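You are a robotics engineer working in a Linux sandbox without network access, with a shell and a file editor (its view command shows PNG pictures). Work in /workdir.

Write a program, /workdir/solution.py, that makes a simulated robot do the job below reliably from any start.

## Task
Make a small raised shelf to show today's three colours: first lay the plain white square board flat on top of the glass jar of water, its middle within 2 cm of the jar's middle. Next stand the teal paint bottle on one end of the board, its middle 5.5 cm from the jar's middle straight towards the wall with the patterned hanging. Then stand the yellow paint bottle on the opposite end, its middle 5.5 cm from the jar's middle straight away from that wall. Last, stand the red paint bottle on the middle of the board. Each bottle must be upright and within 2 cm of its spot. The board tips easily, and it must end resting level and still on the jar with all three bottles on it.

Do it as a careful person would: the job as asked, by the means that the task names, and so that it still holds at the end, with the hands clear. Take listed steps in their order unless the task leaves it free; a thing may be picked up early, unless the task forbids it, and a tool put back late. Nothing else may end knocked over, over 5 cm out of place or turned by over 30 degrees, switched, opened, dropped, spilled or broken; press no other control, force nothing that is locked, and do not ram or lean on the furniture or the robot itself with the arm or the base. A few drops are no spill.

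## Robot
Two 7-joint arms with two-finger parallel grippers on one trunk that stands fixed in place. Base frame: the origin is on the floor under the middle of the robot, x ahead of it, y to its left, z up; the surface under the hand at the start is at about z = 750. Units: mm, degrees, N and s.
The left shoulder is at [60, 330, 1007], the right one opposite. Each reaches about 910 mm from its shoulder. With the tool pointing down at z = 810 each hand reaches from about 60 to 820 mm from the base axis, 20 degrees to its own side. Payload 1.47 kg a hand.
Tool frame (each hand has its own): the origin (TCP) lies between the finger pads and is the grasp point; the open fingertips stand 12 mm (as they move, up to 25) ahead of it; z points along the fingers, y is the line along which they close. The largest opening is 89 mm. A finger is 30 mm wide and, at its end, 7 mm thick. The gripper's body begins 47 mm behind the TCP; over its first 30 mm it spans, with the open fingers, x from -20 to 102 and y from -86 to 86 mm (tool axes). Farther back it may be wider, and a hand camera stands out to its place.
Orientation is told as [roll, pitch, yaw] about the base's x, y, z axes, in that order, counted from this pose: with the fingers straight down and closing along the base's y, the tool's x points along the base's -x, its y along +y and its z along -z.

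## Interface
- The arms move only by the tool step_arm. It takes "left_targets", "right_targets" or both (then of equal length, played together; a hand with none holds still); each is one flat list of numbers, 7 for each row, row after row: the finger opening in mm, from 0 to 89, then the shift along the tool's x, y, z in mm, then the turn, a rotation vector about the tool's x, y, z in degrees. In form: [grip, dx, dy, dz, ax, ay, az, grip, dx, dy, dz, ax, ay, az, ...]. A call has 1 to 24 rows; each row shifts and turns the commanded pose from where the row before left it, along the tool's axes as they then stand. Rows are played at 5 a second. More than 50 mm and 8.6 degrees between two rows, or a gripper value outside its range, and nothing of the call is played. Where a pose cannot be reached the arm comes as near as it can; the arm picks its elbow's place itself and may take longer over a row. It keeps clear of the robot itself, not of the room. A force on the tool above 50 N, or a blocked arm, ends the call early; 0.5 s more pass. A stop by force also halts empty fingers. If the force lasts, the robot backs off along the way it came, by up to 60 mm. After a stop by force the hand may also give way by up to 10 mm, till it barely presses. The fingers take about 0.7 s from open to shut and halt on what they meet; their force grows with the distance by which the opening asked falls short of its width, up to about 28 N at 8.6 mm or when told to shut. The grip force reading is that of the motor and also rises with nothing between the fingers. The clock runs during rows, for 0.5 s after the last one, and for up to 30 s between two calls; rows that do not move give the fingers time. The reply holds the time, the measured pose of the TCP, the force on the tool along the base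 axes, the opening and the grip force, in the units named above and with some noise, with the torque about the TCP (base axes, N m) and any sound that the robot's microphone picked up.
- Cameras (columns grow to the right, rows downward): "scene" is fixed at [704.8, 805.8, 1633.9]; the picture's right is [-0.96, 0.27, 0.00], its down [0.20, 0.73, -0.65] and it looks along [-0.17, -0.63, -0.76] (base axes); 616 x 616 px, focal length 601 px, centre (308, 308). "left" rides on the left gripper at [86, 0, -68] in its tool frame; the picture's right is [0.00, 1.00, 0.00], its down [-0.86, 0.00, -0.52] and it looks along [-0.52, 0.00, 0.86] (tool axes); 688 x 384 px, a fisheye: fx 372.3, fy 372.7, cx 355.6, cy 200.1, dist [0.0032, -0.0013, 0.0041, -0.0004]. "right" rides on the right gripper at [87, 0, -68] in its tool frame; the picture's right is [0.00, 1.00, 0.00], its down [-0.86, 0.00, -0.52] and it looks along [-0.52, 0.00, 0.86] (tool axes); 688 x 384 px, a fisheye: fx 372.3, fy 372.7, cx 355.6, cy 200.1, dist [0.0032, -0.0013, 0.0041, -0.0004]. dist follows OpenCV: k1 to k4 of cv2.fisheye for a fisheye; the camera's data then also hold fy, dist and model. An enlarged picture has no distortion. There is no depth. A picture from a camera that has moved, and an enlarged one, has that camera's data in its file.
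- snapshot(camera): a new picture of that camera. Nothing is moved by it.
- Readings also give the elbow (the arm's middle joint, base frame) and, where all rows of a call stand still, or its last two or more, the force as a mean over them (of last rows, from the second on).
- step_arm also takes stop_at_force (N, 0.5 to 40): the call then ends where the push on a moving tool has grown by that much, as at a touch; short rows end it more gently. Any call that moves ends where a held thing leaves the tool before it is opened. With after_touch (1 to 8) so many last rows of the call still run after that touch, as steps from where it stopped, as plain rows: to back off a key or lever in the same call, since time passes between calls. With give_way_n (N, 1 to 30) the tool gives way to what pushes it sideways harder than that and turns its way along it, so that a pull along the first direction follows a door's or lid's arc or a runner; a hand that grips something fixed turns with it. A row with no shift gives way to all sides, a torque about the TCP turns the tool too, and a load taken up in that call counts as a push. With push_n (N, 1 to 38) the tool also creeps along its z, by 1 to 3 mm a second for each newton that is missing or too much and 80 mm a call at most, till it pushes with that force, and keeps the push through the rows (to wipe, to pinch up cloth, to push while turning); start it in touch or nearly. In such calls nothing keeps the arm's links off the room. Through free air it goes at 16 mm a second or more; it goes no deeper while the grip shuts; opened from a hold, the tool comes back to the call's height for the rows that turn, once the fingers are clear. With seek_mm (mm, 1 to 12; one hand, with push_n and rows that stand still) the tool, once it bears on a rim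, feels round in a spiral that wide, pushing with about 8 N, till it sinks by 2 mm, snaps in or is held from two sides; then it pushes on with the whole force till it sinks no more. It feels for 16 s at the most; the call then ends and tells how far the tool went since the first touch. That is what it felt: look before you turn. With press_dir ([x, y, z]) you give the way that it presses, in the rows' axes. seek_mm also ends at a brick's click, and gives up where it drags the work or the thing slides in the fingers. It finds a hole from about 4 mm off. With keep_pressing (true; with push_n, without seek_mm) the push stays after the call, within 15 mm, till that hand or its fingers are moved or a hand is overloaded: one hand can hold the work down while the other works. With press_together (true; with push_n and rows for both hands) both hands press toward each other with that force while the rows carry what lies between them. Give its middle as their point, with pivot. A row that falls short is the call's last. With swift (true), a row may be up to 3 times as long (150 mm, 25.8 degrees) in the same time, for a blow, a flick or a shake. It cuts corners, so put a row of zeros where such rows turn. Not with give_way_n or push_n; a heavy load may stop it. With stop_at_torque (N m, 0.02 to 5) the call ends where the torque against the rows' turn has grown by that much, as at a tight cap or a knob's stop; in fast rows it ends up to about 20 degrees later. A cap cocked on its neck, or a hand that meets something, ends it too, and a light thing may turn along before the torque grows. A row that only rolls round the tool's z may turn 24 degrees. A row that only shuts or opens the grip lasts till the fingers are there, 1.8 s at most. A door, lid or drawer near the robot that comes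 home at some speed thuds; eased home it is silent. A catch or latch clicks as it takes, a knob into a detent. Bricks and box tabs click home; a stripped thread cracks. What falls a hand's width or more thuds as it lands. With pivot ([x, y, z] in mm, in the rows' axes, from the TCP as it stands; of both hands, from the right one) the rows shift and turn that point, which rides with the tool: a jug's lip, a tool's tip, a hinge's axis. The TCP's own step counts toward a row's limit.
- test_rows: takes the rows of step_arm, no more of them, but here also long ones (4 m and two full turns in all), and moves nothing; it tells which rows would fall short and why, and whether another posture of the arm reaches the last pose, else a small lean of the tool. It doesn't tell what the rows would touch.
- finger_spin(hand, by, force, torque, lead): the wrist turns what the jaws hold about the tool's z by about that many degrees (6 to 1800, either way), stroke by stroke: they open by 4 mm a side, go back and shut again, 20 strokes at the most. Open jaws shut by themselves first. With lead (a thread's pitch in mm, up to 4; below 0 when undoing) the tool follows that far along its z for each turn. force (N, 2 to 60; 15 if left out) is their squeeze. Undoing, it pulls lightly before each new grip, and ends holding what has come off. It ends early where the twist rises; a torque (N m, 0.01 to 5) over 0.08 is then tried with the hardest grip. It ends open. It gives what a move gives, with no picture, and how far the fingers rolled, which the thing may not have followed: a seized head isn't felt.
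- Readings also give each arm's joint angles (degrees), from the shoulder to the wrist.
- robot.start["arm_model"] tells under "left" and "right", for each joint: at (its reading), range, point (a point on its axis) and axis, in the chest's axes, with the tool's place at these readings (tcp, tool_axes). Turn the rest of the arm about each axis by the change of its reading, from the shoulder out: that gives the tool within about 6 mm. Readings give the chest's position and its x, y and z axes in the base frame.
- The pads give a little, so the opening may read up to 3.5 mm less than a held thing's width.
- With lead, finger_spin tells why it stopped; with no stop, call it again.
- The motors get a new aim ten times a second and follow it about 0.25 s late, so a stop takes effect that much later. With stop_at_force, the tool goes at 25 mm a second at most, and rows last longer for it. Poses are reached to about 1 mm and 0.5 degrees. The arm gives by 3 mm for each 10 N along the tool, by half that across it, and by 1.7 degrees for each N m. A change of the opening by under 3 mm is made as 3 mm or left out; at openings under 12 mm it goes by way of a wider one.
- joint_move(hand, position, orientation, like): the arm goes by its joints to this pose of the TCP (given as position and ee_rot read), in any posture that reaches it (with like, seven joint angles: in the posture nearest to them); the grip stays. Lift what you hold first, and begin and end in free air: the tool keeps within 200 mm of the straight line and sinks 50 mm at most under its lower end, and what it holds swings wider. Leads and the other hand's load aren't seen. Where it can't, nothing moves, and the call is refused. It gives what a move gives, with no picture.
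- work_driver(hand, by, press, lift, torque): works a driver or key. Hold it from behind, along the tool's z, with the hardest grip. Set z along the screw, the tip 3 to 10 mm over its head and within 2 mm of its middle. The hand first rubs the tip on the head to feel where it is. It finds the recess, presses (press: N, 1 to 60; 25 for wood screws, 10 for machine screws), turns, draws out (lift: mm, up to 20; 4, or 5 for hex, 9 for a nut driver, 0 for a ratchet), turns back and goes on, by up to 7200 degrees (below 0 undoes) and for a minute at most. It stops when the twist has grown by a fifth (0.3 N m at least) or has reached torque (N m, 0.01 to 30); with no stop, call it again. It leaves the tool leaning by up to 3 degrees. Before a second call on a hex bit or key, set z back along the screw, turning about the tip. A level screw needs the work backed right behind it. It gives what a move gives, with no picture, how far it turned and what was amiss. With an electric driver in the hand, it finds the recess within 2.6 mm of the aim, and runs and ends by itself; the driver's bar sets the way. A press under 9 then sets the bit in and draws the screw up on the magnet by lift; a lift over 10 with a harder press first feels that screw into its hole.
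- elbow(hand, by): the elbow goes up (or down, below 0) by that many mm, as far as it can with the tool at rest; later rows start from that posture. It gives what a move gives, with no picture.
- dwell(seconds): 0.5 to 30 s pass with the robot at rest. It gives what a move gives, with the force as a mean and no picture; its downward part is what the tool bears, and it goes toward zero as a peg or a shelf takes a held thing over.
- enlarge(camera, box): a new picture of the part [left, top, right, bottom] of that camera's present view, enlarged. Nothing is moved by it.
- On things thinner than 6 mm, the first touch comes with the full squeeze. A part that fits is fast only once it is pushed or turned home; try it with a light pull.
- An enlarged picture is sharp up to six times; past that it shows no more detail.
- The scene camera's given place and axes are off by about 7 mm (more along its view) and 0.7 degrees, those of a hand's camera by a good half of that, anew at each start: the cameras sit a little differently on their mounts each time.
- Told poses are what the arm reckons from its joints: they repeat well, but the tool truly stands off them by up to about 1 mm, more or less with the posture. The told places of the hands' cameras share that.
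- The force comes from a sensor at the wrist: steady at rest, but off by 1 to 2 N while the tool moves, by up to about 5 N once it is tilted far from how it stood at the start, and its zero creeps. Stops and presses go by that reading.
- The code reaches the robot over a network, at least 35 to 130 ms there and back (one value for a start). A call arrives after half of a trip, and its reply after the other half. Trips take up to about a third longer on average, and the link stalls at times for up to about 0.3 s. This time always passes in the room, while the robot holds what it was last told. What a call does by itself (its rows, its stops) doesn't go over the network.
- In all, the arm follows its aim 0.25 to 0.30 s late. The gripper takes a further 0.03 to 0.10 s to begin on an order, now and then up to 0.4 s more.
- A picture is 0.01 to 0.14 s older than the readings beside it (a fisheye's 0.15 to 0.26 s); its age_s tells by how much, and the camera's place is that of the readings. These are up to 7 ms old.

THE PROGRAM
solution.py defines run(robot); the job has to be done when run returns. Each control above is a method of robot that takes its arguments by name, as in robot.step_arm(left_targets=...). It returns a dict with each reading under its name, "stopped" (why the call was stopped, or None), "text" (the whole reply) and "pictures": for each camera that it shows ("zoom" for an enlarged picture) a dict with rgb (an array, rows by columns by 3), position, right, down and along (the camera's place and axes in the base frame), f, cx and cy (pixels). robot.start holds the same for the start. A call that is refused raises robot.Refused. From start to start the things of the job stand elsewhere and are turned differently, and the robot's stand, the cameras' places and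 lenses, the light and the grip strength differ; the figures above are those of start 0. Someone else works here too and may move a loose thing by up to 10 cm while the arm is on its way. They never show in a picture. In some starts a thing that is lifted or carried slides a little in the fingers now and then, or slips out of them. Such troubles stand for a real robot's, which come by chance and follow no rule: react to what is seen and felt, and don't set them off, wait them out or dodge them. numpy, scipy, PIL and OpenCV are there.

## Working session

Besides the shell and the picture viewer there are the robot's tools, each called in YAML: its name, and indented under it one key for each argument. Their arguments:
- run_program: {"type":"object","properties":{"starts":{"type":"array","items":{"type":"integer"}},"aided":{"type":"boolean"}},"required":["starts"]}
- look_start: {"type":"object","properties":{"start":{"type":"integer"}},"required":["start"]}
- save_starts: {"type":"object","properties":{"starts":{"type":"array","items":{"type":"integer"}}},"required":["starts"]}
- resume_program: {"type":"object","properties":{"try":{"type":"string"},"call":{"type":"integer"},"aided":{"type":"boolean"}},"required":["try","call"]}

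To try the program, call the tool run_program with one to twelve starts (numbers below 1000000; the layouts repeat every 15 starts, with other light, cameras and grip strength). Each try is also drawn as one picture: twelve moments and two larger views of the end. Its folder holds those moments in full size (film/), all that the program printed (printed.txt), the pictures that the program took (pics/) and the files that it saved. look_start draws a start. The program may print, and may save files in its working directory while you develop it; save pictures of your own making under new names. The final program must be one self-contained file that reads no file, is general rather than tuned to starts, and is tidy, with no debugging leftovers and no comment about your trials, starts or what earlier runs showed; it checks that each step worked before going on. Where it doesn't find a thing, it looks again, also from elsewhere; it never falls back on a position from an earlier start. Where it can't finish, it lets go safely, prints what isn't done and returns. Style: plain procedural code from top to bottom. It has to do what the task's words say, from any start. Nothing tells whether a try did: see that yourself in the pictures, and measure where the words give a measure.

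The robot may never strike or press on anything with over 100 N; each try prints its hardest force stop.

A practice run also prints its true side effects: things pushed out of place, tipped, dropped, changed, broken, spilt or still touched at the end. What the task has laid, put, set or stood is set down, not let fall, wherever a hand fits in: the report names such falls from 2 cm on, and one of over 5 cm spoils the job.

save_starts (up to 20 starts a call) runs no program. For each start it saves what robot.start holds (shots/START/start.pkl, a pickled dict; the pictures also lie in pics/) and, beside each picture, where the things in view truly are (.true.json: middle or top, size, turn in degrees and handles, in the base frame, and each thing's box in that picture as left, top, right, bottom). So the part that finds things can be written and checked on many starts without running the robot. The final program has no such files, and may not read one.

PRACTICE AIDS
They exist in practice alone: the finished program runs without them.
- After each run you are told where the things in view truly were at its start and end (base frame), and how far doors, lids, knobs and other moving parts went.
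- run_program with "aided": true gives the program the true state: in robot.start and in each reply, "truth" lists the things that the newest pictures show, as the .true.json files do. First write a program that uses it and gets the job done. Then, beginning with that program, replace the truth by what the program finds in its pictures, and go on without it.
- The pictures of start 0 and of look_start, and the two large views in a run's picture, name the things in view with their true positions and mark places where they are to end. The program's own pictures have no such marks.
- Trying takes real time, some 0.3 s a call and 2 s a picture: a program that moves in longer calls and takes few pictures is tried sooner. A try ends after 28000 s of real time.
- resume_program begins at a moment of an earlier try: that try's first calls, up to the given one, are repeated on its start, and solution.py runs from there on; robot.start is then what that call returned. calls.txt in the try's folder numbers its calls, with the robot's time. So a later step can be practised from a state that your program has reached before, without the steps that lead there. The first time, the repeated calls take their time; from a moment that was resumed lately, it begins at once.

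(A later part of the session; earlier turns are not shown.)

```bash
cd /workdir && ls && wc -l src/*.py && cat build.sh && cat src/a_head.py src/b_arm.py
```

```text
build.sh
dev
pics
runs
shots
solution.py
src
src_v0
start0
   79 src/a_head.py
  338 src/b_arm.py
  208 src/c_cam.py
  118 src/d_map.py
  240 src/e_find.py
  103 src/f_look.py
  251 src/g_board.py
  198 src/h_bottle.py
   82 src/i_run.py
 1617 total
#!/bin/bash
cd /workdir
if [ "$1" = final ]; then cat src/[a-y]_*.py | grep -v '# DBG$' | sed 's/except world.robot.Refused as e:/except world.robot.Refused:/' > solution.py
else cat src/[a-y]_*.py dev/dbg.py > solution.py; fi
python3 -m pyflakes solution.py 2>/dev/null; python3 -c "import ast;ast.parse(open('solution.py').read())"; wc -l solution.py
"""Lay the white board on the water jar and stand three paint bottles on it.

The board is wider than the jaws, so it is slid part way over a free edge of
the table and pinched by its faces.  Units: mm, degrees, N; base frame.
"""
from itertools import combinations, product
from types import SimpleNamespace

import cv2
import numpy as np
from scipy import ndimage
from scipy.optimize import least_squares
from scipy.spatial.transform import Rotation

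HANDS = ("left", "right")
SIDE = {"left": 1, "right": -1}
UP = np.array([0.0, 0.0, 1.0])
FINGERS_DOWN = np.diag([-1.0, 1.0, -1.0])

TABLE_Z = 750.0
BOARD_HALF, BOARD_THICK = 75.0, 4.0
JAR_RADIUS, JAR_HEIGHT = 38.0, 92.0
BOTTLE_RADIUS, BOTTLE_HEIGHT = 16.5, 98.0
BOARD_Z = TABLE_Z + BOARD_THICK / 2
SHELF_Z = TABLE_Z + JAR_HEIGHT + BOARD_THICK
CLUTTER_Z = TABLE_Z + 45.0

world = SimpleNamespace()


class Trouble(Exception):
    """A step did not work; the text says which."""


# ---------------------------------------------------------------- geometry

def unit(v):
    return v / (np.linalg.norm(v, axis=-1, keepdims=True) + 1e-12)


def heading(angle):
    return np.array([np.cos(np.radians(angle)), np.sin(np.radians(angle)), 0.0])


def bearing(v):
    return np.degrees(np.arctan2(v[1], v[0]))


def at_height(p, z):
    return np.array([p[0], p[1], z], float)


def apart(a, b):
    return float(np.hypot(a[0] - b[0], a[1] - b[1]))


def lean_of(axis):
    return np.degrees(np.arccos(np.clip(axis[2], -1, 1)))


def turn(axis, angle):
    return Rotation.from_euler(axis, angle, degrees=True).as_matrix()


def aim(yaw, tilt, roll):
    """Tool axes with the fingers leaning by tilt towards yaw; roll 180 puts the camera on top."""
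    return turn("z", yaw) @ turn("y", -tilt) @ FINGERS_DOWN @ turn("z", roll)


def moved(pose, way):
    return pose[0] + way, pose[1]


def between(a, b, share):
    """The pose that lies this share of the way from pose a to pose b."""
    swing = Rotation.from_matrix(np.swapaxes(a[1], -1, -2) @ b[1]).as_rotvec()
    return a[0] + (b[0] - a[0]) * share, a[1] @ Rotation.from_rotvec(swing * share).as_matrix()


# ---------------------------------------------------------------- model of the arms

def forward(hand, joints):
    """Tool places, tool axes, joint points and joint axes for rows of joint angles."""
    model = world.arm_model[hand]
    rot = np.tile(np.array(world.reading["chest axes"], float).T, (len(joints), 1, 1))
    shift = np.tile(np.array(world.reading["chest position"], float), (len(joints), 1))
    points, axes = [], []
    for axis, point, angle in zip(unit(np.array(model["axis"])), np.array(model["point"]),
                                  np.radians(joints - model["at"]).T):
        points.append(rot @ point + shift)
        axes.append(rot @ axis)
        step = Rotation.from_rotvec(np.outer(angle, axis)).as_matrix()
        shift = points[-1] - rot @ step @ point
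        rot = rot @ step
    return (rot @ np.array(model["tcp"]) + shift, rot @ np.array(model["tool_axes"]).T,
            np.stack(points, 1), np.stack(axes, 1))


def inverse(hand, places, rots, joints, rounds):
    """Joint angles near the given ones that reach the poses, and which of them do."""
    low, high = np.array(world.arm_model[hand]["range"]).T + [[3], [-3]]
    for left in range(rounds, -1, -1):
        place, rot, points, axes = forward(hand, joints)
        miss = np.hstack([(places - place) / 300, Rotation.from_matrix(rots @ rot.transpose(0, 2, 1)).as_rotvec()])
        if left == 0:
            return joints, np.linalg.norm(miss, axis=1) < 0.01
        jacobian = np.concatenate([np.cross(axes, place[:, None] - points) / 300, axes], 2).transpose(0, 2, 1)
        ease = 0.08 * (left > 2) * ((low + high - 2 * joints) / (high - low)) ** 5
        miss -= (jacobian @ ease[..., None])[..., 0]
        pull = np.linalg.solve(jacobian @ jacobian.transpose(0, 2, 1) + 1e-3 * np.eye(6), miss[..., None])
        step = np.degrees((jacobian.transpose(0, 2, 1) @ pull)[..., 0] + ease)
        step *= np.minimum(1, 25 / (np.abs(step).max(1, keepdims=True) + 1e-9))
        joints = np.clip(joints + step, low, high)


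def tip_length(opening):
    """How far the fingertips stand ahead of the TCP."""
    return np.interp(opening, [0, 25, 50, 70, 89], [25, 25, 23, 19, 12])


def hand_spheres(opening):
    """Spheres (x, y, z, radius) in the tool frame that cover the gripper; the first 16 are the finger ends."""
    tip, pad = tip_length(opening), opening / 2
    spheres = [(x, s * (pad + r), tip - back, r) for s in (-1, 1) for x in (-10, 10)
               for back, r in ((5, 4.5), (15, 6), (27, 7), (39, 7))]
    for s in (-1, 1):
        spheres += [(0, s * (pad + 13), tip - 52, 14), (0, s * (pad + 28), tip - 75, 15),
                    (0, s * 34, -66, 21), (0, s * 24, -92, 30)]
    spheres += [(0, 0, -66, 21), (0, 0, -122, 45), (0, 0, -165, 48), (-36, 0, -102, 26),
                (87, 0, -78, 24), (60, 0, -108, 14)]
    return np.array(spheres, float)


def arm_spheres(hand, joints, opening):
    """Centres and radii of spheres over the gripper, the wrist, the forearm and the elbow, in this order."""
    place, rot, points, axes = forward(hand, joints)
    gripper = hand_spheres(opening)
    elbow, wrist = points[:, 3], points[:, 4]
    forearm = axes[:, 4] * ((elbow - wrist) * axes[:, 4]).sum(1, keepdims=True)
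    links = [place - 205 * rot[..., 2], place - 245 * rot[..., 2]]
    links += [wrist + share * forearm for share in (0, 0.2, 0.4, 0.6, 0.8, 1)] + [elbow, points[:, 2]]
    centres = np.concatenate([place[:, None] + gripper[:, :3] @ rot.transpose(0, 2, 1), np.stack(links, 1)], 1)
    return centres, np.r_[gripper[:, 3], 50, 50, np.full(8, 62.0)]


def post_gap(points, place, radius, top):
    """Distance from points to an upright cylinder."""
    out = np.hypot(points[..., 0] - place[0], points[..., 1] - place[1]) - radius
    over = points[..., 2] - top
    return np.where(out > 0, np.hypot(out, np.maximum(over, 0)), np.maximum(out, over))


def clearance(hand, joints, opening, posts, touching=False):
    """Least gap between the arm and the room, the robot and the posts; the links need more, the fingers less."""
    centres, radii = arm_spheres(hand, joints, opening)
    x, y, z = np.moveaxis(centres, -1, 0)
    gap = surface_gap(centres)
    if touching:
        gap[:, :16] = 1e3
    for post in posts:
        gap = np.minimum(gap, post_gap(centres, *post))
    plate = np.linalg.norm(np.maximum([np.abs(x - 20) - 150, np.abs(y) - 465, z - 742], 0), axis=0)
    gap = np.minimum(gap, np.minimum(plate, post_gap(centres, (-70, 0), 25, 2000)))
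    for name in HANDS:
        part = slice(0, -4 if name == hand else None)
        gap[:, part] = np.minimum(gap[:, part], post_gap(centres[:, part], shoulder(name), 70, 1075))
    other = other_hand(hand)
    for centre, radius in zip(*spheres_now(other, 16)):
        gap = np.minimum(gap, np.linalg.norm(centres - centre, axis=-1) - radius - 15)
    return ((gap - radii - 20 * (radii > 49)) * np.where(radii < 10, 2, 1)).min(1)


def spheres_now(hand, first=0):
    centres, radii = arm_spheres(hand, joints_of(hand)[None], world.reading[hand + "_width"])
    return centres[0, first:], radii[first:]


def shoulder(hand):
    return np.array(world.arm_model[hand]["point"][0]) + world.reading["chest position"]


def other_hand(hand):
    return HANDS[1 - HANDS.index(hand)]


def standing_posts(but=None):
    """The jar, the shelf and the bottles, as upright cylinders (place, radius, top)."""
    posts = [(foot + axis * height, BOTTLE_RADIUS, foot[2] + axis[2] * BOTTLE_HEIGHT + (1 - axis[2]) * BOTTLE_RADIUS)
             for paint, (foot, axis) in world.bottles.items() if paint != but
             for height in ((0,) if lean_of(axis) < 10 else (12, 49, 86))]
    if world.jar is not None:
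        posts.append((world.jar, JAR_RADIUS, TABLE_Z + JAR_HEIGHT))
    if world.shelf is not None:
        posts.append((world.shelf[:3], BOARD_HALF * 2 ** 0.5, SHELF_Z))
    return posts


def rank_routes(hand, routes, opening, posts, touching=False, joints=None):
    """Try each route (a list of tool poses) from several postures.

    Returns (cost, route number, first joints, last joints) for those that are clear, the best first.
    """
    if joints is None:
        seeds = [joints_of(hand)] + [
            np.array([SIDE[hand] * swing, lean, -SIDE[hand] * swing, 100, twist, bend, spin])
            for (swing, lean), (twist, bend), spin
            in product([(0, 10), (70, -30), (-70, 50)], [(0, 60), (90, 40), (-90, 40)], [-100, 100])]
    else:
        seeds = [joints]
    if not routes:
        return []
    places, rots = (np.array([[pose[part] for pose in route] for route in routes]) for part in (0, 1))
    in_reach = np.linalg.norm(places - 215 * rots[..., 2] - shoulder(hand), axis=-1).max(1) < 800
    if not in_reach.any():
        return []
    number = np.repeat(np.flatnonzero(in_reach), len(seeds))
    first = now = np.tile(seeds, (in_reach.sum(), 1))
    low, high = np.array(world.arm_model[hand]["range"]).T
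    gap, slack, strain = (np.full(len(now), value) for value in (1e3, 1e3, 0.0))
    stages = [(0, 1.0)] + [(k, share) for k in range(1, len(routes[0])) for share in (0.25, 0.5, 0.75, 1.0)]
    for k, share in stages:
        ends = [(places[number, end], rots[number, end]) for end in (max(k - 1, 0), k)]
        new, good = inverse(hand, *between(*ends, share), now, 8 if k else 40)
        if k:
            good &= np.abs(new - now).max(1) < 70
        else:
            first = new
        gap = np.minimum(gap, clearance(hand, new, opening, posts, touching))
        slack = np.minimum(slack, np.minimum(np.minimum(new - low, high - new).min(1), new[:, 3] - 38))
        points = forward(hand, new)[2]
        strain = np.maximum(strain, np.maximum(1150 - points[:, 3, 2], 0) / 150
                            + np.maximum(12 - np.abs(new[:, 5]), 0) / 15)
        good &= (gap > 4) & (slack > -8)
        number, first, now, gap, slack, strain = (v[good] for v in (number, first, new, gap, slack, strain))
        if not len(number):
            return []
    cost = (40 / (np.minimum(gap, 50) + 3) + np.maximum(25 - slack, 0) / 10 + strain
            + np.abs(first - joints_of(hand)).sum(1) / 400)
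    return [(cost[i], number[i], first[i], now[i]) for i in np.argsort(cost)]


# ---------------------------------------------------------------- moving

def note(reply):
    world.reading.update(reply)
    return reply


def joints_of(hand):
    return np.array(world.reading[hand + "_joint angles"], float)


def pose_of(hand):
    rot = Rotation.from_euler("xyz", world.reading[hand + "_ee_rot"], degrees=True).as_matrix()
    return np.array(world.reading[hand + "_position"], float), rot @ FINGERS_DOWN


def rows_through(hand, poses, step, swing=7.0):
    """Rows that lead straight from pose to pose, beginning where the hand stands."""
    rows, last = [], pose_of(hand)
    for pose in poses:
        way = pose[0] - last[0]
        twist = Rotation.from_matrix(last[1].T @ pose[1]).as_rotvec(degrees=True)
        count = int(max(np.linalg.norm(way) / step, np.linalg.norm(twist) / swing)) + 1
        for k in range(count):
            rows.append([world.opening[hand], *between(last, pose, k / count)[1].T @ way / count, *twist / count])
        last = pose
    return rows


def targets(hand, rows):
    return {hand + "_targets": [float(value) for row in rows for value in row]}


def glide(hand, poses, step=35.0, **options):
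    """Move straight through the poses; returns why the move stopped early, or None."""
    rows = rows_through(hand, poses, step) + [[world.opening[hand]] + [0] * 6]
    for start in range(0, len(rows), 24):
        reply = note(world.robot.step_arm(**targets(hand, rows[start:start + 24]), **options))
        if reply["stopped"]:
            return reply["stopped"]
    return None


def shift(hand, way, step=25.0, **options):
    return glide(hand, [moved(pose_of(hand), way)], step, **options)


def approach(hand, poses, force):
    """Move slowly through the poses, ready to stop at a touch; tells whether the hand got through."""
    for pose in poses:
        last = None
        while glide(hand, [pose], 15, stop_at_force=force):
            print('  touch', (pose_of(hand)[0] - pose[0]).round(1), world.reading[hand + "_wrist_force"])  # DBG
            if last is not None and np.linalg.norm(pose_of(hand)[0] - last) < 5:
                return False
            last = pose_of(hand)[0]
    return True


def feel_down(hand, height, force):
    """Lower the hand till it bears on something, which is expected with the TCP at this height."""
    last = None
    for _ in range(5):
        if not shift(hand, (height - 8 - pose_of(hand)[0][2]) * UP, 2.0, stop_at_force=force):
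            return False
        now = pose_of(hand)[0][2]
        print('  felt', round(now - height, 1), world.reading[hand + "_wrist_force"])  # DBG
        if now < height + 3 or (last is not None and last - now < 1.5):
            return True
        last = now
    return False


def set_fingers(hand, *openings):
    """Go through these openings, one row each, and return the width that is reached."""
    if openings == (world.opening[hand],):
        return world.reading[hand + "_width"]
    world.opening[hand] = openings[-1]
    rows = [[opening] + [0] * 6 for opening in openings + openings[-1:]]
    note(world.robot.step_arm(**targets(hand, rows)))
    return world.reading[hand + "_width"]


def can_glide(hand, poses):
    rows = rows_through(hand, poses, 400.0, 60.0)
    return "fall short" not in world.robot.test_rows(**targets(hand, rows))["text"]


def usable_route(hand, routes, opening):
    """The best of these routes that the hand can follow from where it stands; or None."""
    ranking = rank_routes(hand, routes, opening, standing_posts(), world.held.name != "board", joints_of(hand))
    return next((routes[r[1]] for r in ranking[:6] if can_glide(hand, routes[r[1]][1:])), None)


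def swing_to(hand, pose, joints):
    """Go by the joints to a pose in free air, if the way there is clear."""
    way = np.linspace(joints_of(hand), joints, 24)
    gaps = clearance(hand, way, world.opening[hand], standing_posts())
    if gaps.min() < min(25, gaps[0] - 2, gaps[-1] - 2):
        return False
    orientation = Rotation.from_matrix(pose[1] @ FINGERS_DOWN).as_euler("xyz", degrees=True)
    try:
        note(world.robot.joint_move(hand=hand, position=pose[0].tolist(), orientation=orientation.tolist(),
                                    like=joints.tolist()))
    except world.robot.Refused as e:
        print('refused', e)  # DBG
        return False
    return np.linalg.norm(pose_of(hand)[0] - pose[0]) < 10


def enter_route(hand, routes, ranking):
    """Bring the hand to the head of the best route that the robot can follow; returns its number."""
    for attempt in range(2):
        tried = []
        for cost, number, joints, _ in ranking:
            if len(tried) == 8:
                break
            if any(number == n and np.abs(joints - q).max() < 30 for n, q in tried):
                continue
            tried.append((number, joints))
            route = routes[number]
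            if swing_to(hand, route[0], joints) and (len(route) == 1 or can_glide(hand, route[1:])):
                print('enter', hand, number, round(cost, 2), np.round(joints), 'tries', attempt, len(tried))  # DBG
                return number
        if attempt == 0 and ranking:
            park(hand, by_detour=False)
    return None


def park(hand, by_detour=True):
    """Fold the hand away, high up before its own shoulder."""
    place = at_height(shoulder(hand), 1090) + [290, 90 * SIDE[hand], 0]
    if np.linalg.norm(pose_of(hand)[0] - place) < 20:
        return
    routes = [[(place, aim(15 * SIDE[hand], 10, roll))] for roll in (90, 135, 180, 225, 270)]
    for _ in range(3 if by_detour else 1):
        for _, number, joints, _ in rank_routes(hand, routes, world.opening[hand], standing_posts())[:20]:
            if swing_to(hand, routes[number][0], joints):
                return
        here = pose_of(hand)[0]
        shift(hand, 70 * UP + 0.2 * (place - here), stop_at_force=15)



def take_hold(hand, name, point, direction):
    """Note a point and a direction of the held thing in the tool's frame."""
    place, rot = pose_of(hand)
    world.held = SimpleNamespace(hand=hand, name=name, point=(point - place) @ rot, direction=direction @ rot)


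def held_thing(hand):
    place, rot = pose_of(hand)
    return place + rot @ world.held.point, rot @ world.held.direction


def check_hold(hand):
    if world.reading[hand + "_width"] < (1.5 if world.held.name == "board" else 18):
        name, world.held = world.held.name, None
        raise Trouble(f"the {name} slipped out of the fingers")


def carry(hand, poses, step, **options):
    stopped = glide(hand, poses, step, **options)
    if stopped:
        print('carry stopped', stopped, world.reading[hand + "_width"], pose_of(hand)[0], world.reading["clock"])  # DBG
        rest()
    check_hold(hand)
    if stopped:
        raise Trouble(f"the {world.held.name} could not be carried on")


def let_go(hand, *openings):
    set_fingers(hand, *openings)
    world.held = None
```

```bash
cd /workdir && cat src/h_bottle.py src/i_run.py
```

```text
# ---------------------------------------------------------------- the bottles

SPOTS = {"teal": 55.0, "yellow": -55.0, "red": 0.0}
# The teal bottle stands alone at first; a little nearer the middle, it keeps the board well from tipping.
LEEWAY = {"teal": -5.0, "yellow": -2.0, "red": -3.0}
BOTTLE_OPENING, RELEASE_OPENING = 62, 42
# Grips: the height on the bottle, how far ahead of the TCP the pads take it, and a cost.
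GRIPS = [(54, 5, 0.0), (62, 14, 0.6), (94, 6, 2.5)]
# A bottle that has slid to the very fingertips hangs this far below the TCP.
LONGEST_HANG = 125.0


def spot_of(paint):
    return at_height(world.jar + SPOTS[paint] * world.wallward, SHELF_Z)


def pick_routes(hand, paint):
    """Ways to take the bottle, as (kind of grip, cost, route); a route ends with the bottle lifted clear."""
    foot, axis = world.bottles[paint]
    grips = []
    if lean_of(axis) < 45:
        for (height, ahead, cost), tilt, side in product(GRIPS, (25, 40, 55, 70), range(-75, 76, 15)):
            rot = aim(bearing(foot - shoulder(hand)) + side, tilt, 180)
            grips.append(((height, tilt), cost, (foot + height * axis - ahead * rot[:, 2], rot)))
    else:
        for tilt, roll in ((10, 0), (25, 0), (10, 180), (25, 180), (40, 180), (55, 180)):
            rot = aim(bearing(-axis), tilt, roll)
            middle = foot + 52 * axis
            tips = rot @ [15 if roll == 0 else -15, 0, tip_length(30)]
            grips.append(((roll, tilt), 0, (middle + (tips[2] + 12) / -rot[2, 2] * rot[:, 2], rot)))
    near = [top for place, radius, top in standing_posts(paint) if apart(place, foot) < radius + 120]
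    lifted = max(near + [SHELF_Z]) + LONGEST_HANG
    choices = []
    for kind, cost, grip in grips:
        before = moved(grip, -55 * grip[1][:, 2])
        hover = at_height(before[0] - 25 * grip[1][:, 2], foot[2] + 170), grip[1]
        choices.append((kind, cost, [hover, before, grip, (at_height(grip[0], max(lifted, foot[2] + 130)), grip[1])]))
    return choices


def standing_pose(pose, foot, axis, spot, twist=0.0):
    """The tool pose that stands a bottle, held like this, upright on the spot and turned by twist."""
    righting = Rotation.from_rotvec(unit(np.cross(axis, UP)) * lean_of(axis), degrees=True).as_matrix()
    swing = turn("z", twist) @ righting
    return spot + swing @ (pose[0] - foot), swing @ pose[1]


def set_routes(pose, foot, axis, spot, paint):
    """Ways to carry the bottle from this pose to the spot, over the table top, to stand it and to draw back."""
    depth, width = table_axes(spot)
    past_bay = table_axes(foot)[1] < 0 and depth < world.bay_depth + 60
    via = table_point(world.bay_depth + 60, max(width, 90)) if past_bay else (foot + spot) / 2
    line = np.vstack([np.linspace(foot, via, 20), np.linspace(via, spot, 20)])
    tops = [top for place, radius, top in standing_posts(paint)
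            if np.linalg.norm((line - place)[:, :2], axis=1).min() < radius + 45]
    height = max(tops + [SHELF_Z]) + LONGEST_HANG + 5
    routes = []
    for twist in range(-165, 166, 15):
        passing, stood = standing_pose(pose, foot, axis, via, twist / 2), standing_pose(pose, foot, axis, spot, twist)
        back = moved(stood, -55 * stood[1][:, 2])
        routes.append([pose, *((at_height(place, height), rot) for place, rot in (passing, stood)),
                       stood, back, moved(back, 70 * UP)])
    return routes


def plan_move(paint, spot):
    """The best hand, pick route and first joints for bringing the bottle to the spot; or None."""
    (foot, axis), posts, plans = world.bottles[paint], standing_posts(paint), []
    for hand in HANDS:
        choices, tried = pick_routes(hand, paint), []
        for cost, number, first, last in rank_routes(hand, [c[2] for c in choices], BOTTLE_OPENING, posts, True):
            kind, extra, route = choices[number]
            alike = [joints for other, joints in tried if other == kind]
            if len(alike) < 2 and all(np.abs(first - joints).max() > 40 for joints in alike):
                tried.append((kind, first))
                routes = set_routes(route[-1], foot + route[-1][0] - route[-2][0], axis, spot, paint)
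                ranking = rank_routes(hand, routes, RELEASE_OPENING, posts, True, last)
                if ranking:
                    plans.append((cost + extra + ranking[0][0], hand, route, first))
                    print('   plan', hand, kind, round(cost + extra, 1), round(ranking[0][0], 1))  # DBG
    return min(plans, key=lambda plan: plan[0])[1:] if plans else None


def seek_bottle(hand, paint):
    """Look aslant at where the bottle was, and find it near there."""
    place = world.bottles[paint][0] + 40 * UP
    shift(hand, 40 * UP)
    watch(hand, place, 45, 380)
    world.bottles[paint] = need(find_bottle(glance(place, 220), paint, place), paint + " bottle")
    dbg_state()  # DBG


def pick_bottle(hand, paint, route, joints):
    """Look at the bottle from close by, grip it and lift it; tells whether the hand holds it."""
    set_fingers(hand, BOTTLE_OPENING)
    need(enter_route(hand, [route], [(0, 0, joints, None)]), f"way to the {paint} bottle")
    foot, axis = world.bottles[paint]
    rest()
    error = confirm_bottle([snap(hand)], paint, foot, axis)
    if error is None:
        seek_bottle(hand, paint)
        return False
    world.bottles[paint] = foot + error, axis
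    dbg_state()  # DBG
    hover, before, grip, lifted = (moved(pose, error) for pose in route)
    if not approach(hand, [before, grip], 4) or not 22 < set_fingers(hand, 50, 40, 0, 0, 0) < 35:
        print('miss', world.reading[hand + "_width"])  # DBG
        set_fingers(hand, 45, BOTTLE_OPENING)
        glide(hand, [moved(pose_of(hand), before[0] - grip[0]), hover], 15)
        seek_bottle(hand, paint)
        return False
    print('grip', world.reading[hand + "_width"], round(grip[0][2] - foot[2]), round(lean_of(-grip[1][:, 2])), world.reading["clock"])  # DBG
    take_hold(hand, paint + " bottle", *world.bottles.pop(paint))
    carry(hand, [lifted], 25)
    return True


def measure_held_bottle(hand, paint):
    """See how the bottle sits in the fingers, if need be from other sides; returns the views."""
    for slope in (None, 35, 10):
        middle = pose_of(hand)[0] - 35 * UP
        if slope:
            watch(other_hand(hand), middle, slope)
        views = glance(middle, 220)
        check_hold(hand)
        bottle = fit_held_bottle(views, paint, pose_of(hand))
        if bottle is not None:
            dbg_bottle(paint, *bottle)  # DBG
            take_hold(hand, paint + " bottle", *bottle)
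            return views
    raise Trouble(f"the {paint} bottle can't be seen in the hand")


def set_bottle(hand, paint, spot):
    """Carry the held bottle to the spot, straighten it by sight and lower it till it stands."""
    on_shelf = spot[2] > CLUTTER_Z
    routes = set_routes(pose_of(hand), *held_thing(hand), spot, paint)
    carry(hand, need(usable_route(hand, routes, RELEASE_OPENING), f"way with the {paint} bottle")[1:3], 35)
    watch(other_hand(hand), spot + 80 * UP, 22, 360, pose_of(hand)[1][:, 1])
    for _ in range(6):
        views = measure_held_bottle(hand, paint)
        if on_shelf:
            measure_shelf(views)
        foot, axis = held_thing(hand)
        stood = standing_pose(pose_of(hand), foot, axis, spot)
        back = moved(stood, -55 * stood[1][:, 2])
        level = moved(stood, max(foot[2] - spot[2], 10) * UP)
        route = [pose_of(hand), level, stood, back, moved(back, 70 * UP)]
        if not rank_routes(hand, [route], RELEASE_OPENING - 4, standing_posts(), True, joints_of(hand)):
            raise Trouble(f"there is no room to stand the {paint} bottle as it is held")
        close = foot[2] < spot[2] + 20 and apart(foot, spot) < 7 and lean_of(axis) < 6
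        glide(hand, [level, moved(stood, 10 * UP)], 10, stop_at_force=2.5)
        check_hold(hand)
        if close:
            break
    landed = close and feel_down(hand, stood[0][2], 1)
    check_hold(hand)
    if not landed:
        raise Trouble(f"the {paint} bottle did not come to stand")
    let_go(hand, *world.reading[hand + "_width"] + np.array([5, 9, 13]))
    world.bottles[paint] = spot, UP
    glide(hand, route[3:], 15)
    views = glance(spot + 20 * UP, 220)
    if on_shelf:
        measure_shelf(views)
    world.bottles[paint] = need(find_bottle(views, paint, spot), paint + " bottle")
    dbg_state()  # DBG
    for name in HANDS:
        park(name)


def free_spots(paint, start):
    """Bare places on the table, well clear of the edges and of other things, the handiest first."""
    places = table_point(*np.mgrid[110:450:40, 110:600:40].reshape(2, -1))
    free = cell_value(world.to_clutter, places) > 45
    if world.shelf is None:
        free &= square_gap(places, world.board) > 50
    for place, radius, _ in standing_posts(paint):
        free &= post_gap(places, place, radius, 2000) > 70
    return sorted(places[free], key=lambda place: apart(place, world.jar) + apart(place, start))[:12:2]


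def place_bottle(paint):
    """One step towards having the bottle on the shelf; by way of the table if it lies or is out of reach."""
    foot, axis = world.bottles[paint]
    spots = [spot for spot in free_spots(paint, foot) if apart(spot, foot) > 60 or lean_of(axis) > 45]
    if lean_of(axis) < 45:
        spots.insert(0, spot_of(paint) + LEEWAY[paint] * world.wallward)
    for spot in spots:
        plan = plan_move(paint, spot)
        if plan:
            hand, route, joints = plan
            if pick_bottle(hand, paint, route, joints):
                set_bottle(hand, paint, spot)
            return
    raise Trouble(f"no hand can move the {paint} bottle")


# ---------------------------------------------------------------- the job

def wake(robot):
    vars(world).clear()
    vars(world).update(
        robot=robot, reading=dict(robot.start), arm_model=robot.start["arm_model"], mount={},
        opening={hand: 89 for hand in HANDS}, mount_error={name: np.zeros(6) for name in (*HANDS, "scene")},
        jar=None, board=None, shelf=None, bottles={}, held=None, corner=None, to_table=None)
    for hand in HANDS:
        (place, rot), picture = pose_of(hand), robot.start["pictures"][hand]
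        axes = np.column_stack([picture[key] for key in ("right", "down", "along")])
        world.mount[hand] = (picture["position"] - place) @ rot, rot.T @ Rotation.from_matrix(axes).as_matrix()


def steps_left():
    """The things that are not yet in their places, in the order of the task."""
    if world.shelf is None:
        return ["board", *SPOTS]
    steps = ["board"] if apart(world.shelf, world.jar) > 14 else []
    for paint in SPOTS:
        foot, axis = world.bottles.get(paint, (world.jar, UP))
        if abs(foot[2] - SHELF_Z) > 10 or lean_of(axis) > 8 or apart(foot, spot_of(paint)) > 15:
            steps.append(paint)
    return steps


def put_down():
    """Set what a hand still holds back on the table."""
    hand, name = world.held.hand, world.held.name
    park(other_hand(hand))
    if name == "board":
        _, before, grip, lifted = world.pinch
        carry(hand, [(at_height(pose_of(hand)[0], lifted[0][2]), pose_of(hand)[1]), lifted, moved(grip, 12 * UP)], 20)
        feel_down(hand, grip[0][2], 1.5)
        let_go(hand, 14, PINCH_OPENING)
        glide(hand, [before, moved(before, 130 * UP)], 15)
        return
    paint = name.split()[0]
    carry(hand, [(at_height(pose_of(hand)[0], max(pose_of(hand)[0][2], SHELF_Z + LONGEST_HANG)), pose_of(hand)[1])], 20)
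    for spot in free_spots(paint, pose_of(hand)[0]):
        if usable_route(hand, set_routes(pose_of(hand), *held_thing(hand), spot, paint), RELEASE_OPENING):
            return set_bottle(hand, paint, spot)
    raise Trouble(f"there is no place to put the {name} down")


def recover():
    """Empty the hands, draw them back and look at everything anew."""
    for _ in range(2):
        try:
            if world.held:
                put_down()
        except Trouble as trouble:
            print(f"While putting down: {trouble}.")
    if world.held:
        hand = world.held.hand
        shift(hand, (TABLE_Z - pose_of(hand)[0][2]) * UP, 10, stop_at_force=3)
        let_go(hand, 45, 60)
    for hand in HANDS:
        place, rot = pose_of(hand)
        if place[2] < SHELF_Z + 130:
            glide(hand, [(place - 50 * rot[:, 2], rot), (at_height(place - 50 * rot[:, 2], SHELF_Z + 180), rot)], 20)
    study_room()


def run(robot):
    wake(robot)
    dbg_wake()  # DBG
    try:
        study_room()
        for _ in range(16):
            if not steps_left():
                break
            step = steps_left()[0]
            print('==', step, world.reading["clock"])  # DBG
            try:
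                place_board() if step == "board" else place_bottle(step)
            except Trouble as trouble:
                print(f"Trying again: {trouble}.")
                recover()
    except Trouble as trouble:
        print(f"Giving up: {trouble}.")
    print("Not done: " + ", ".join(steps_left()) + "." if steps_left() else "The shelf stands.")
```

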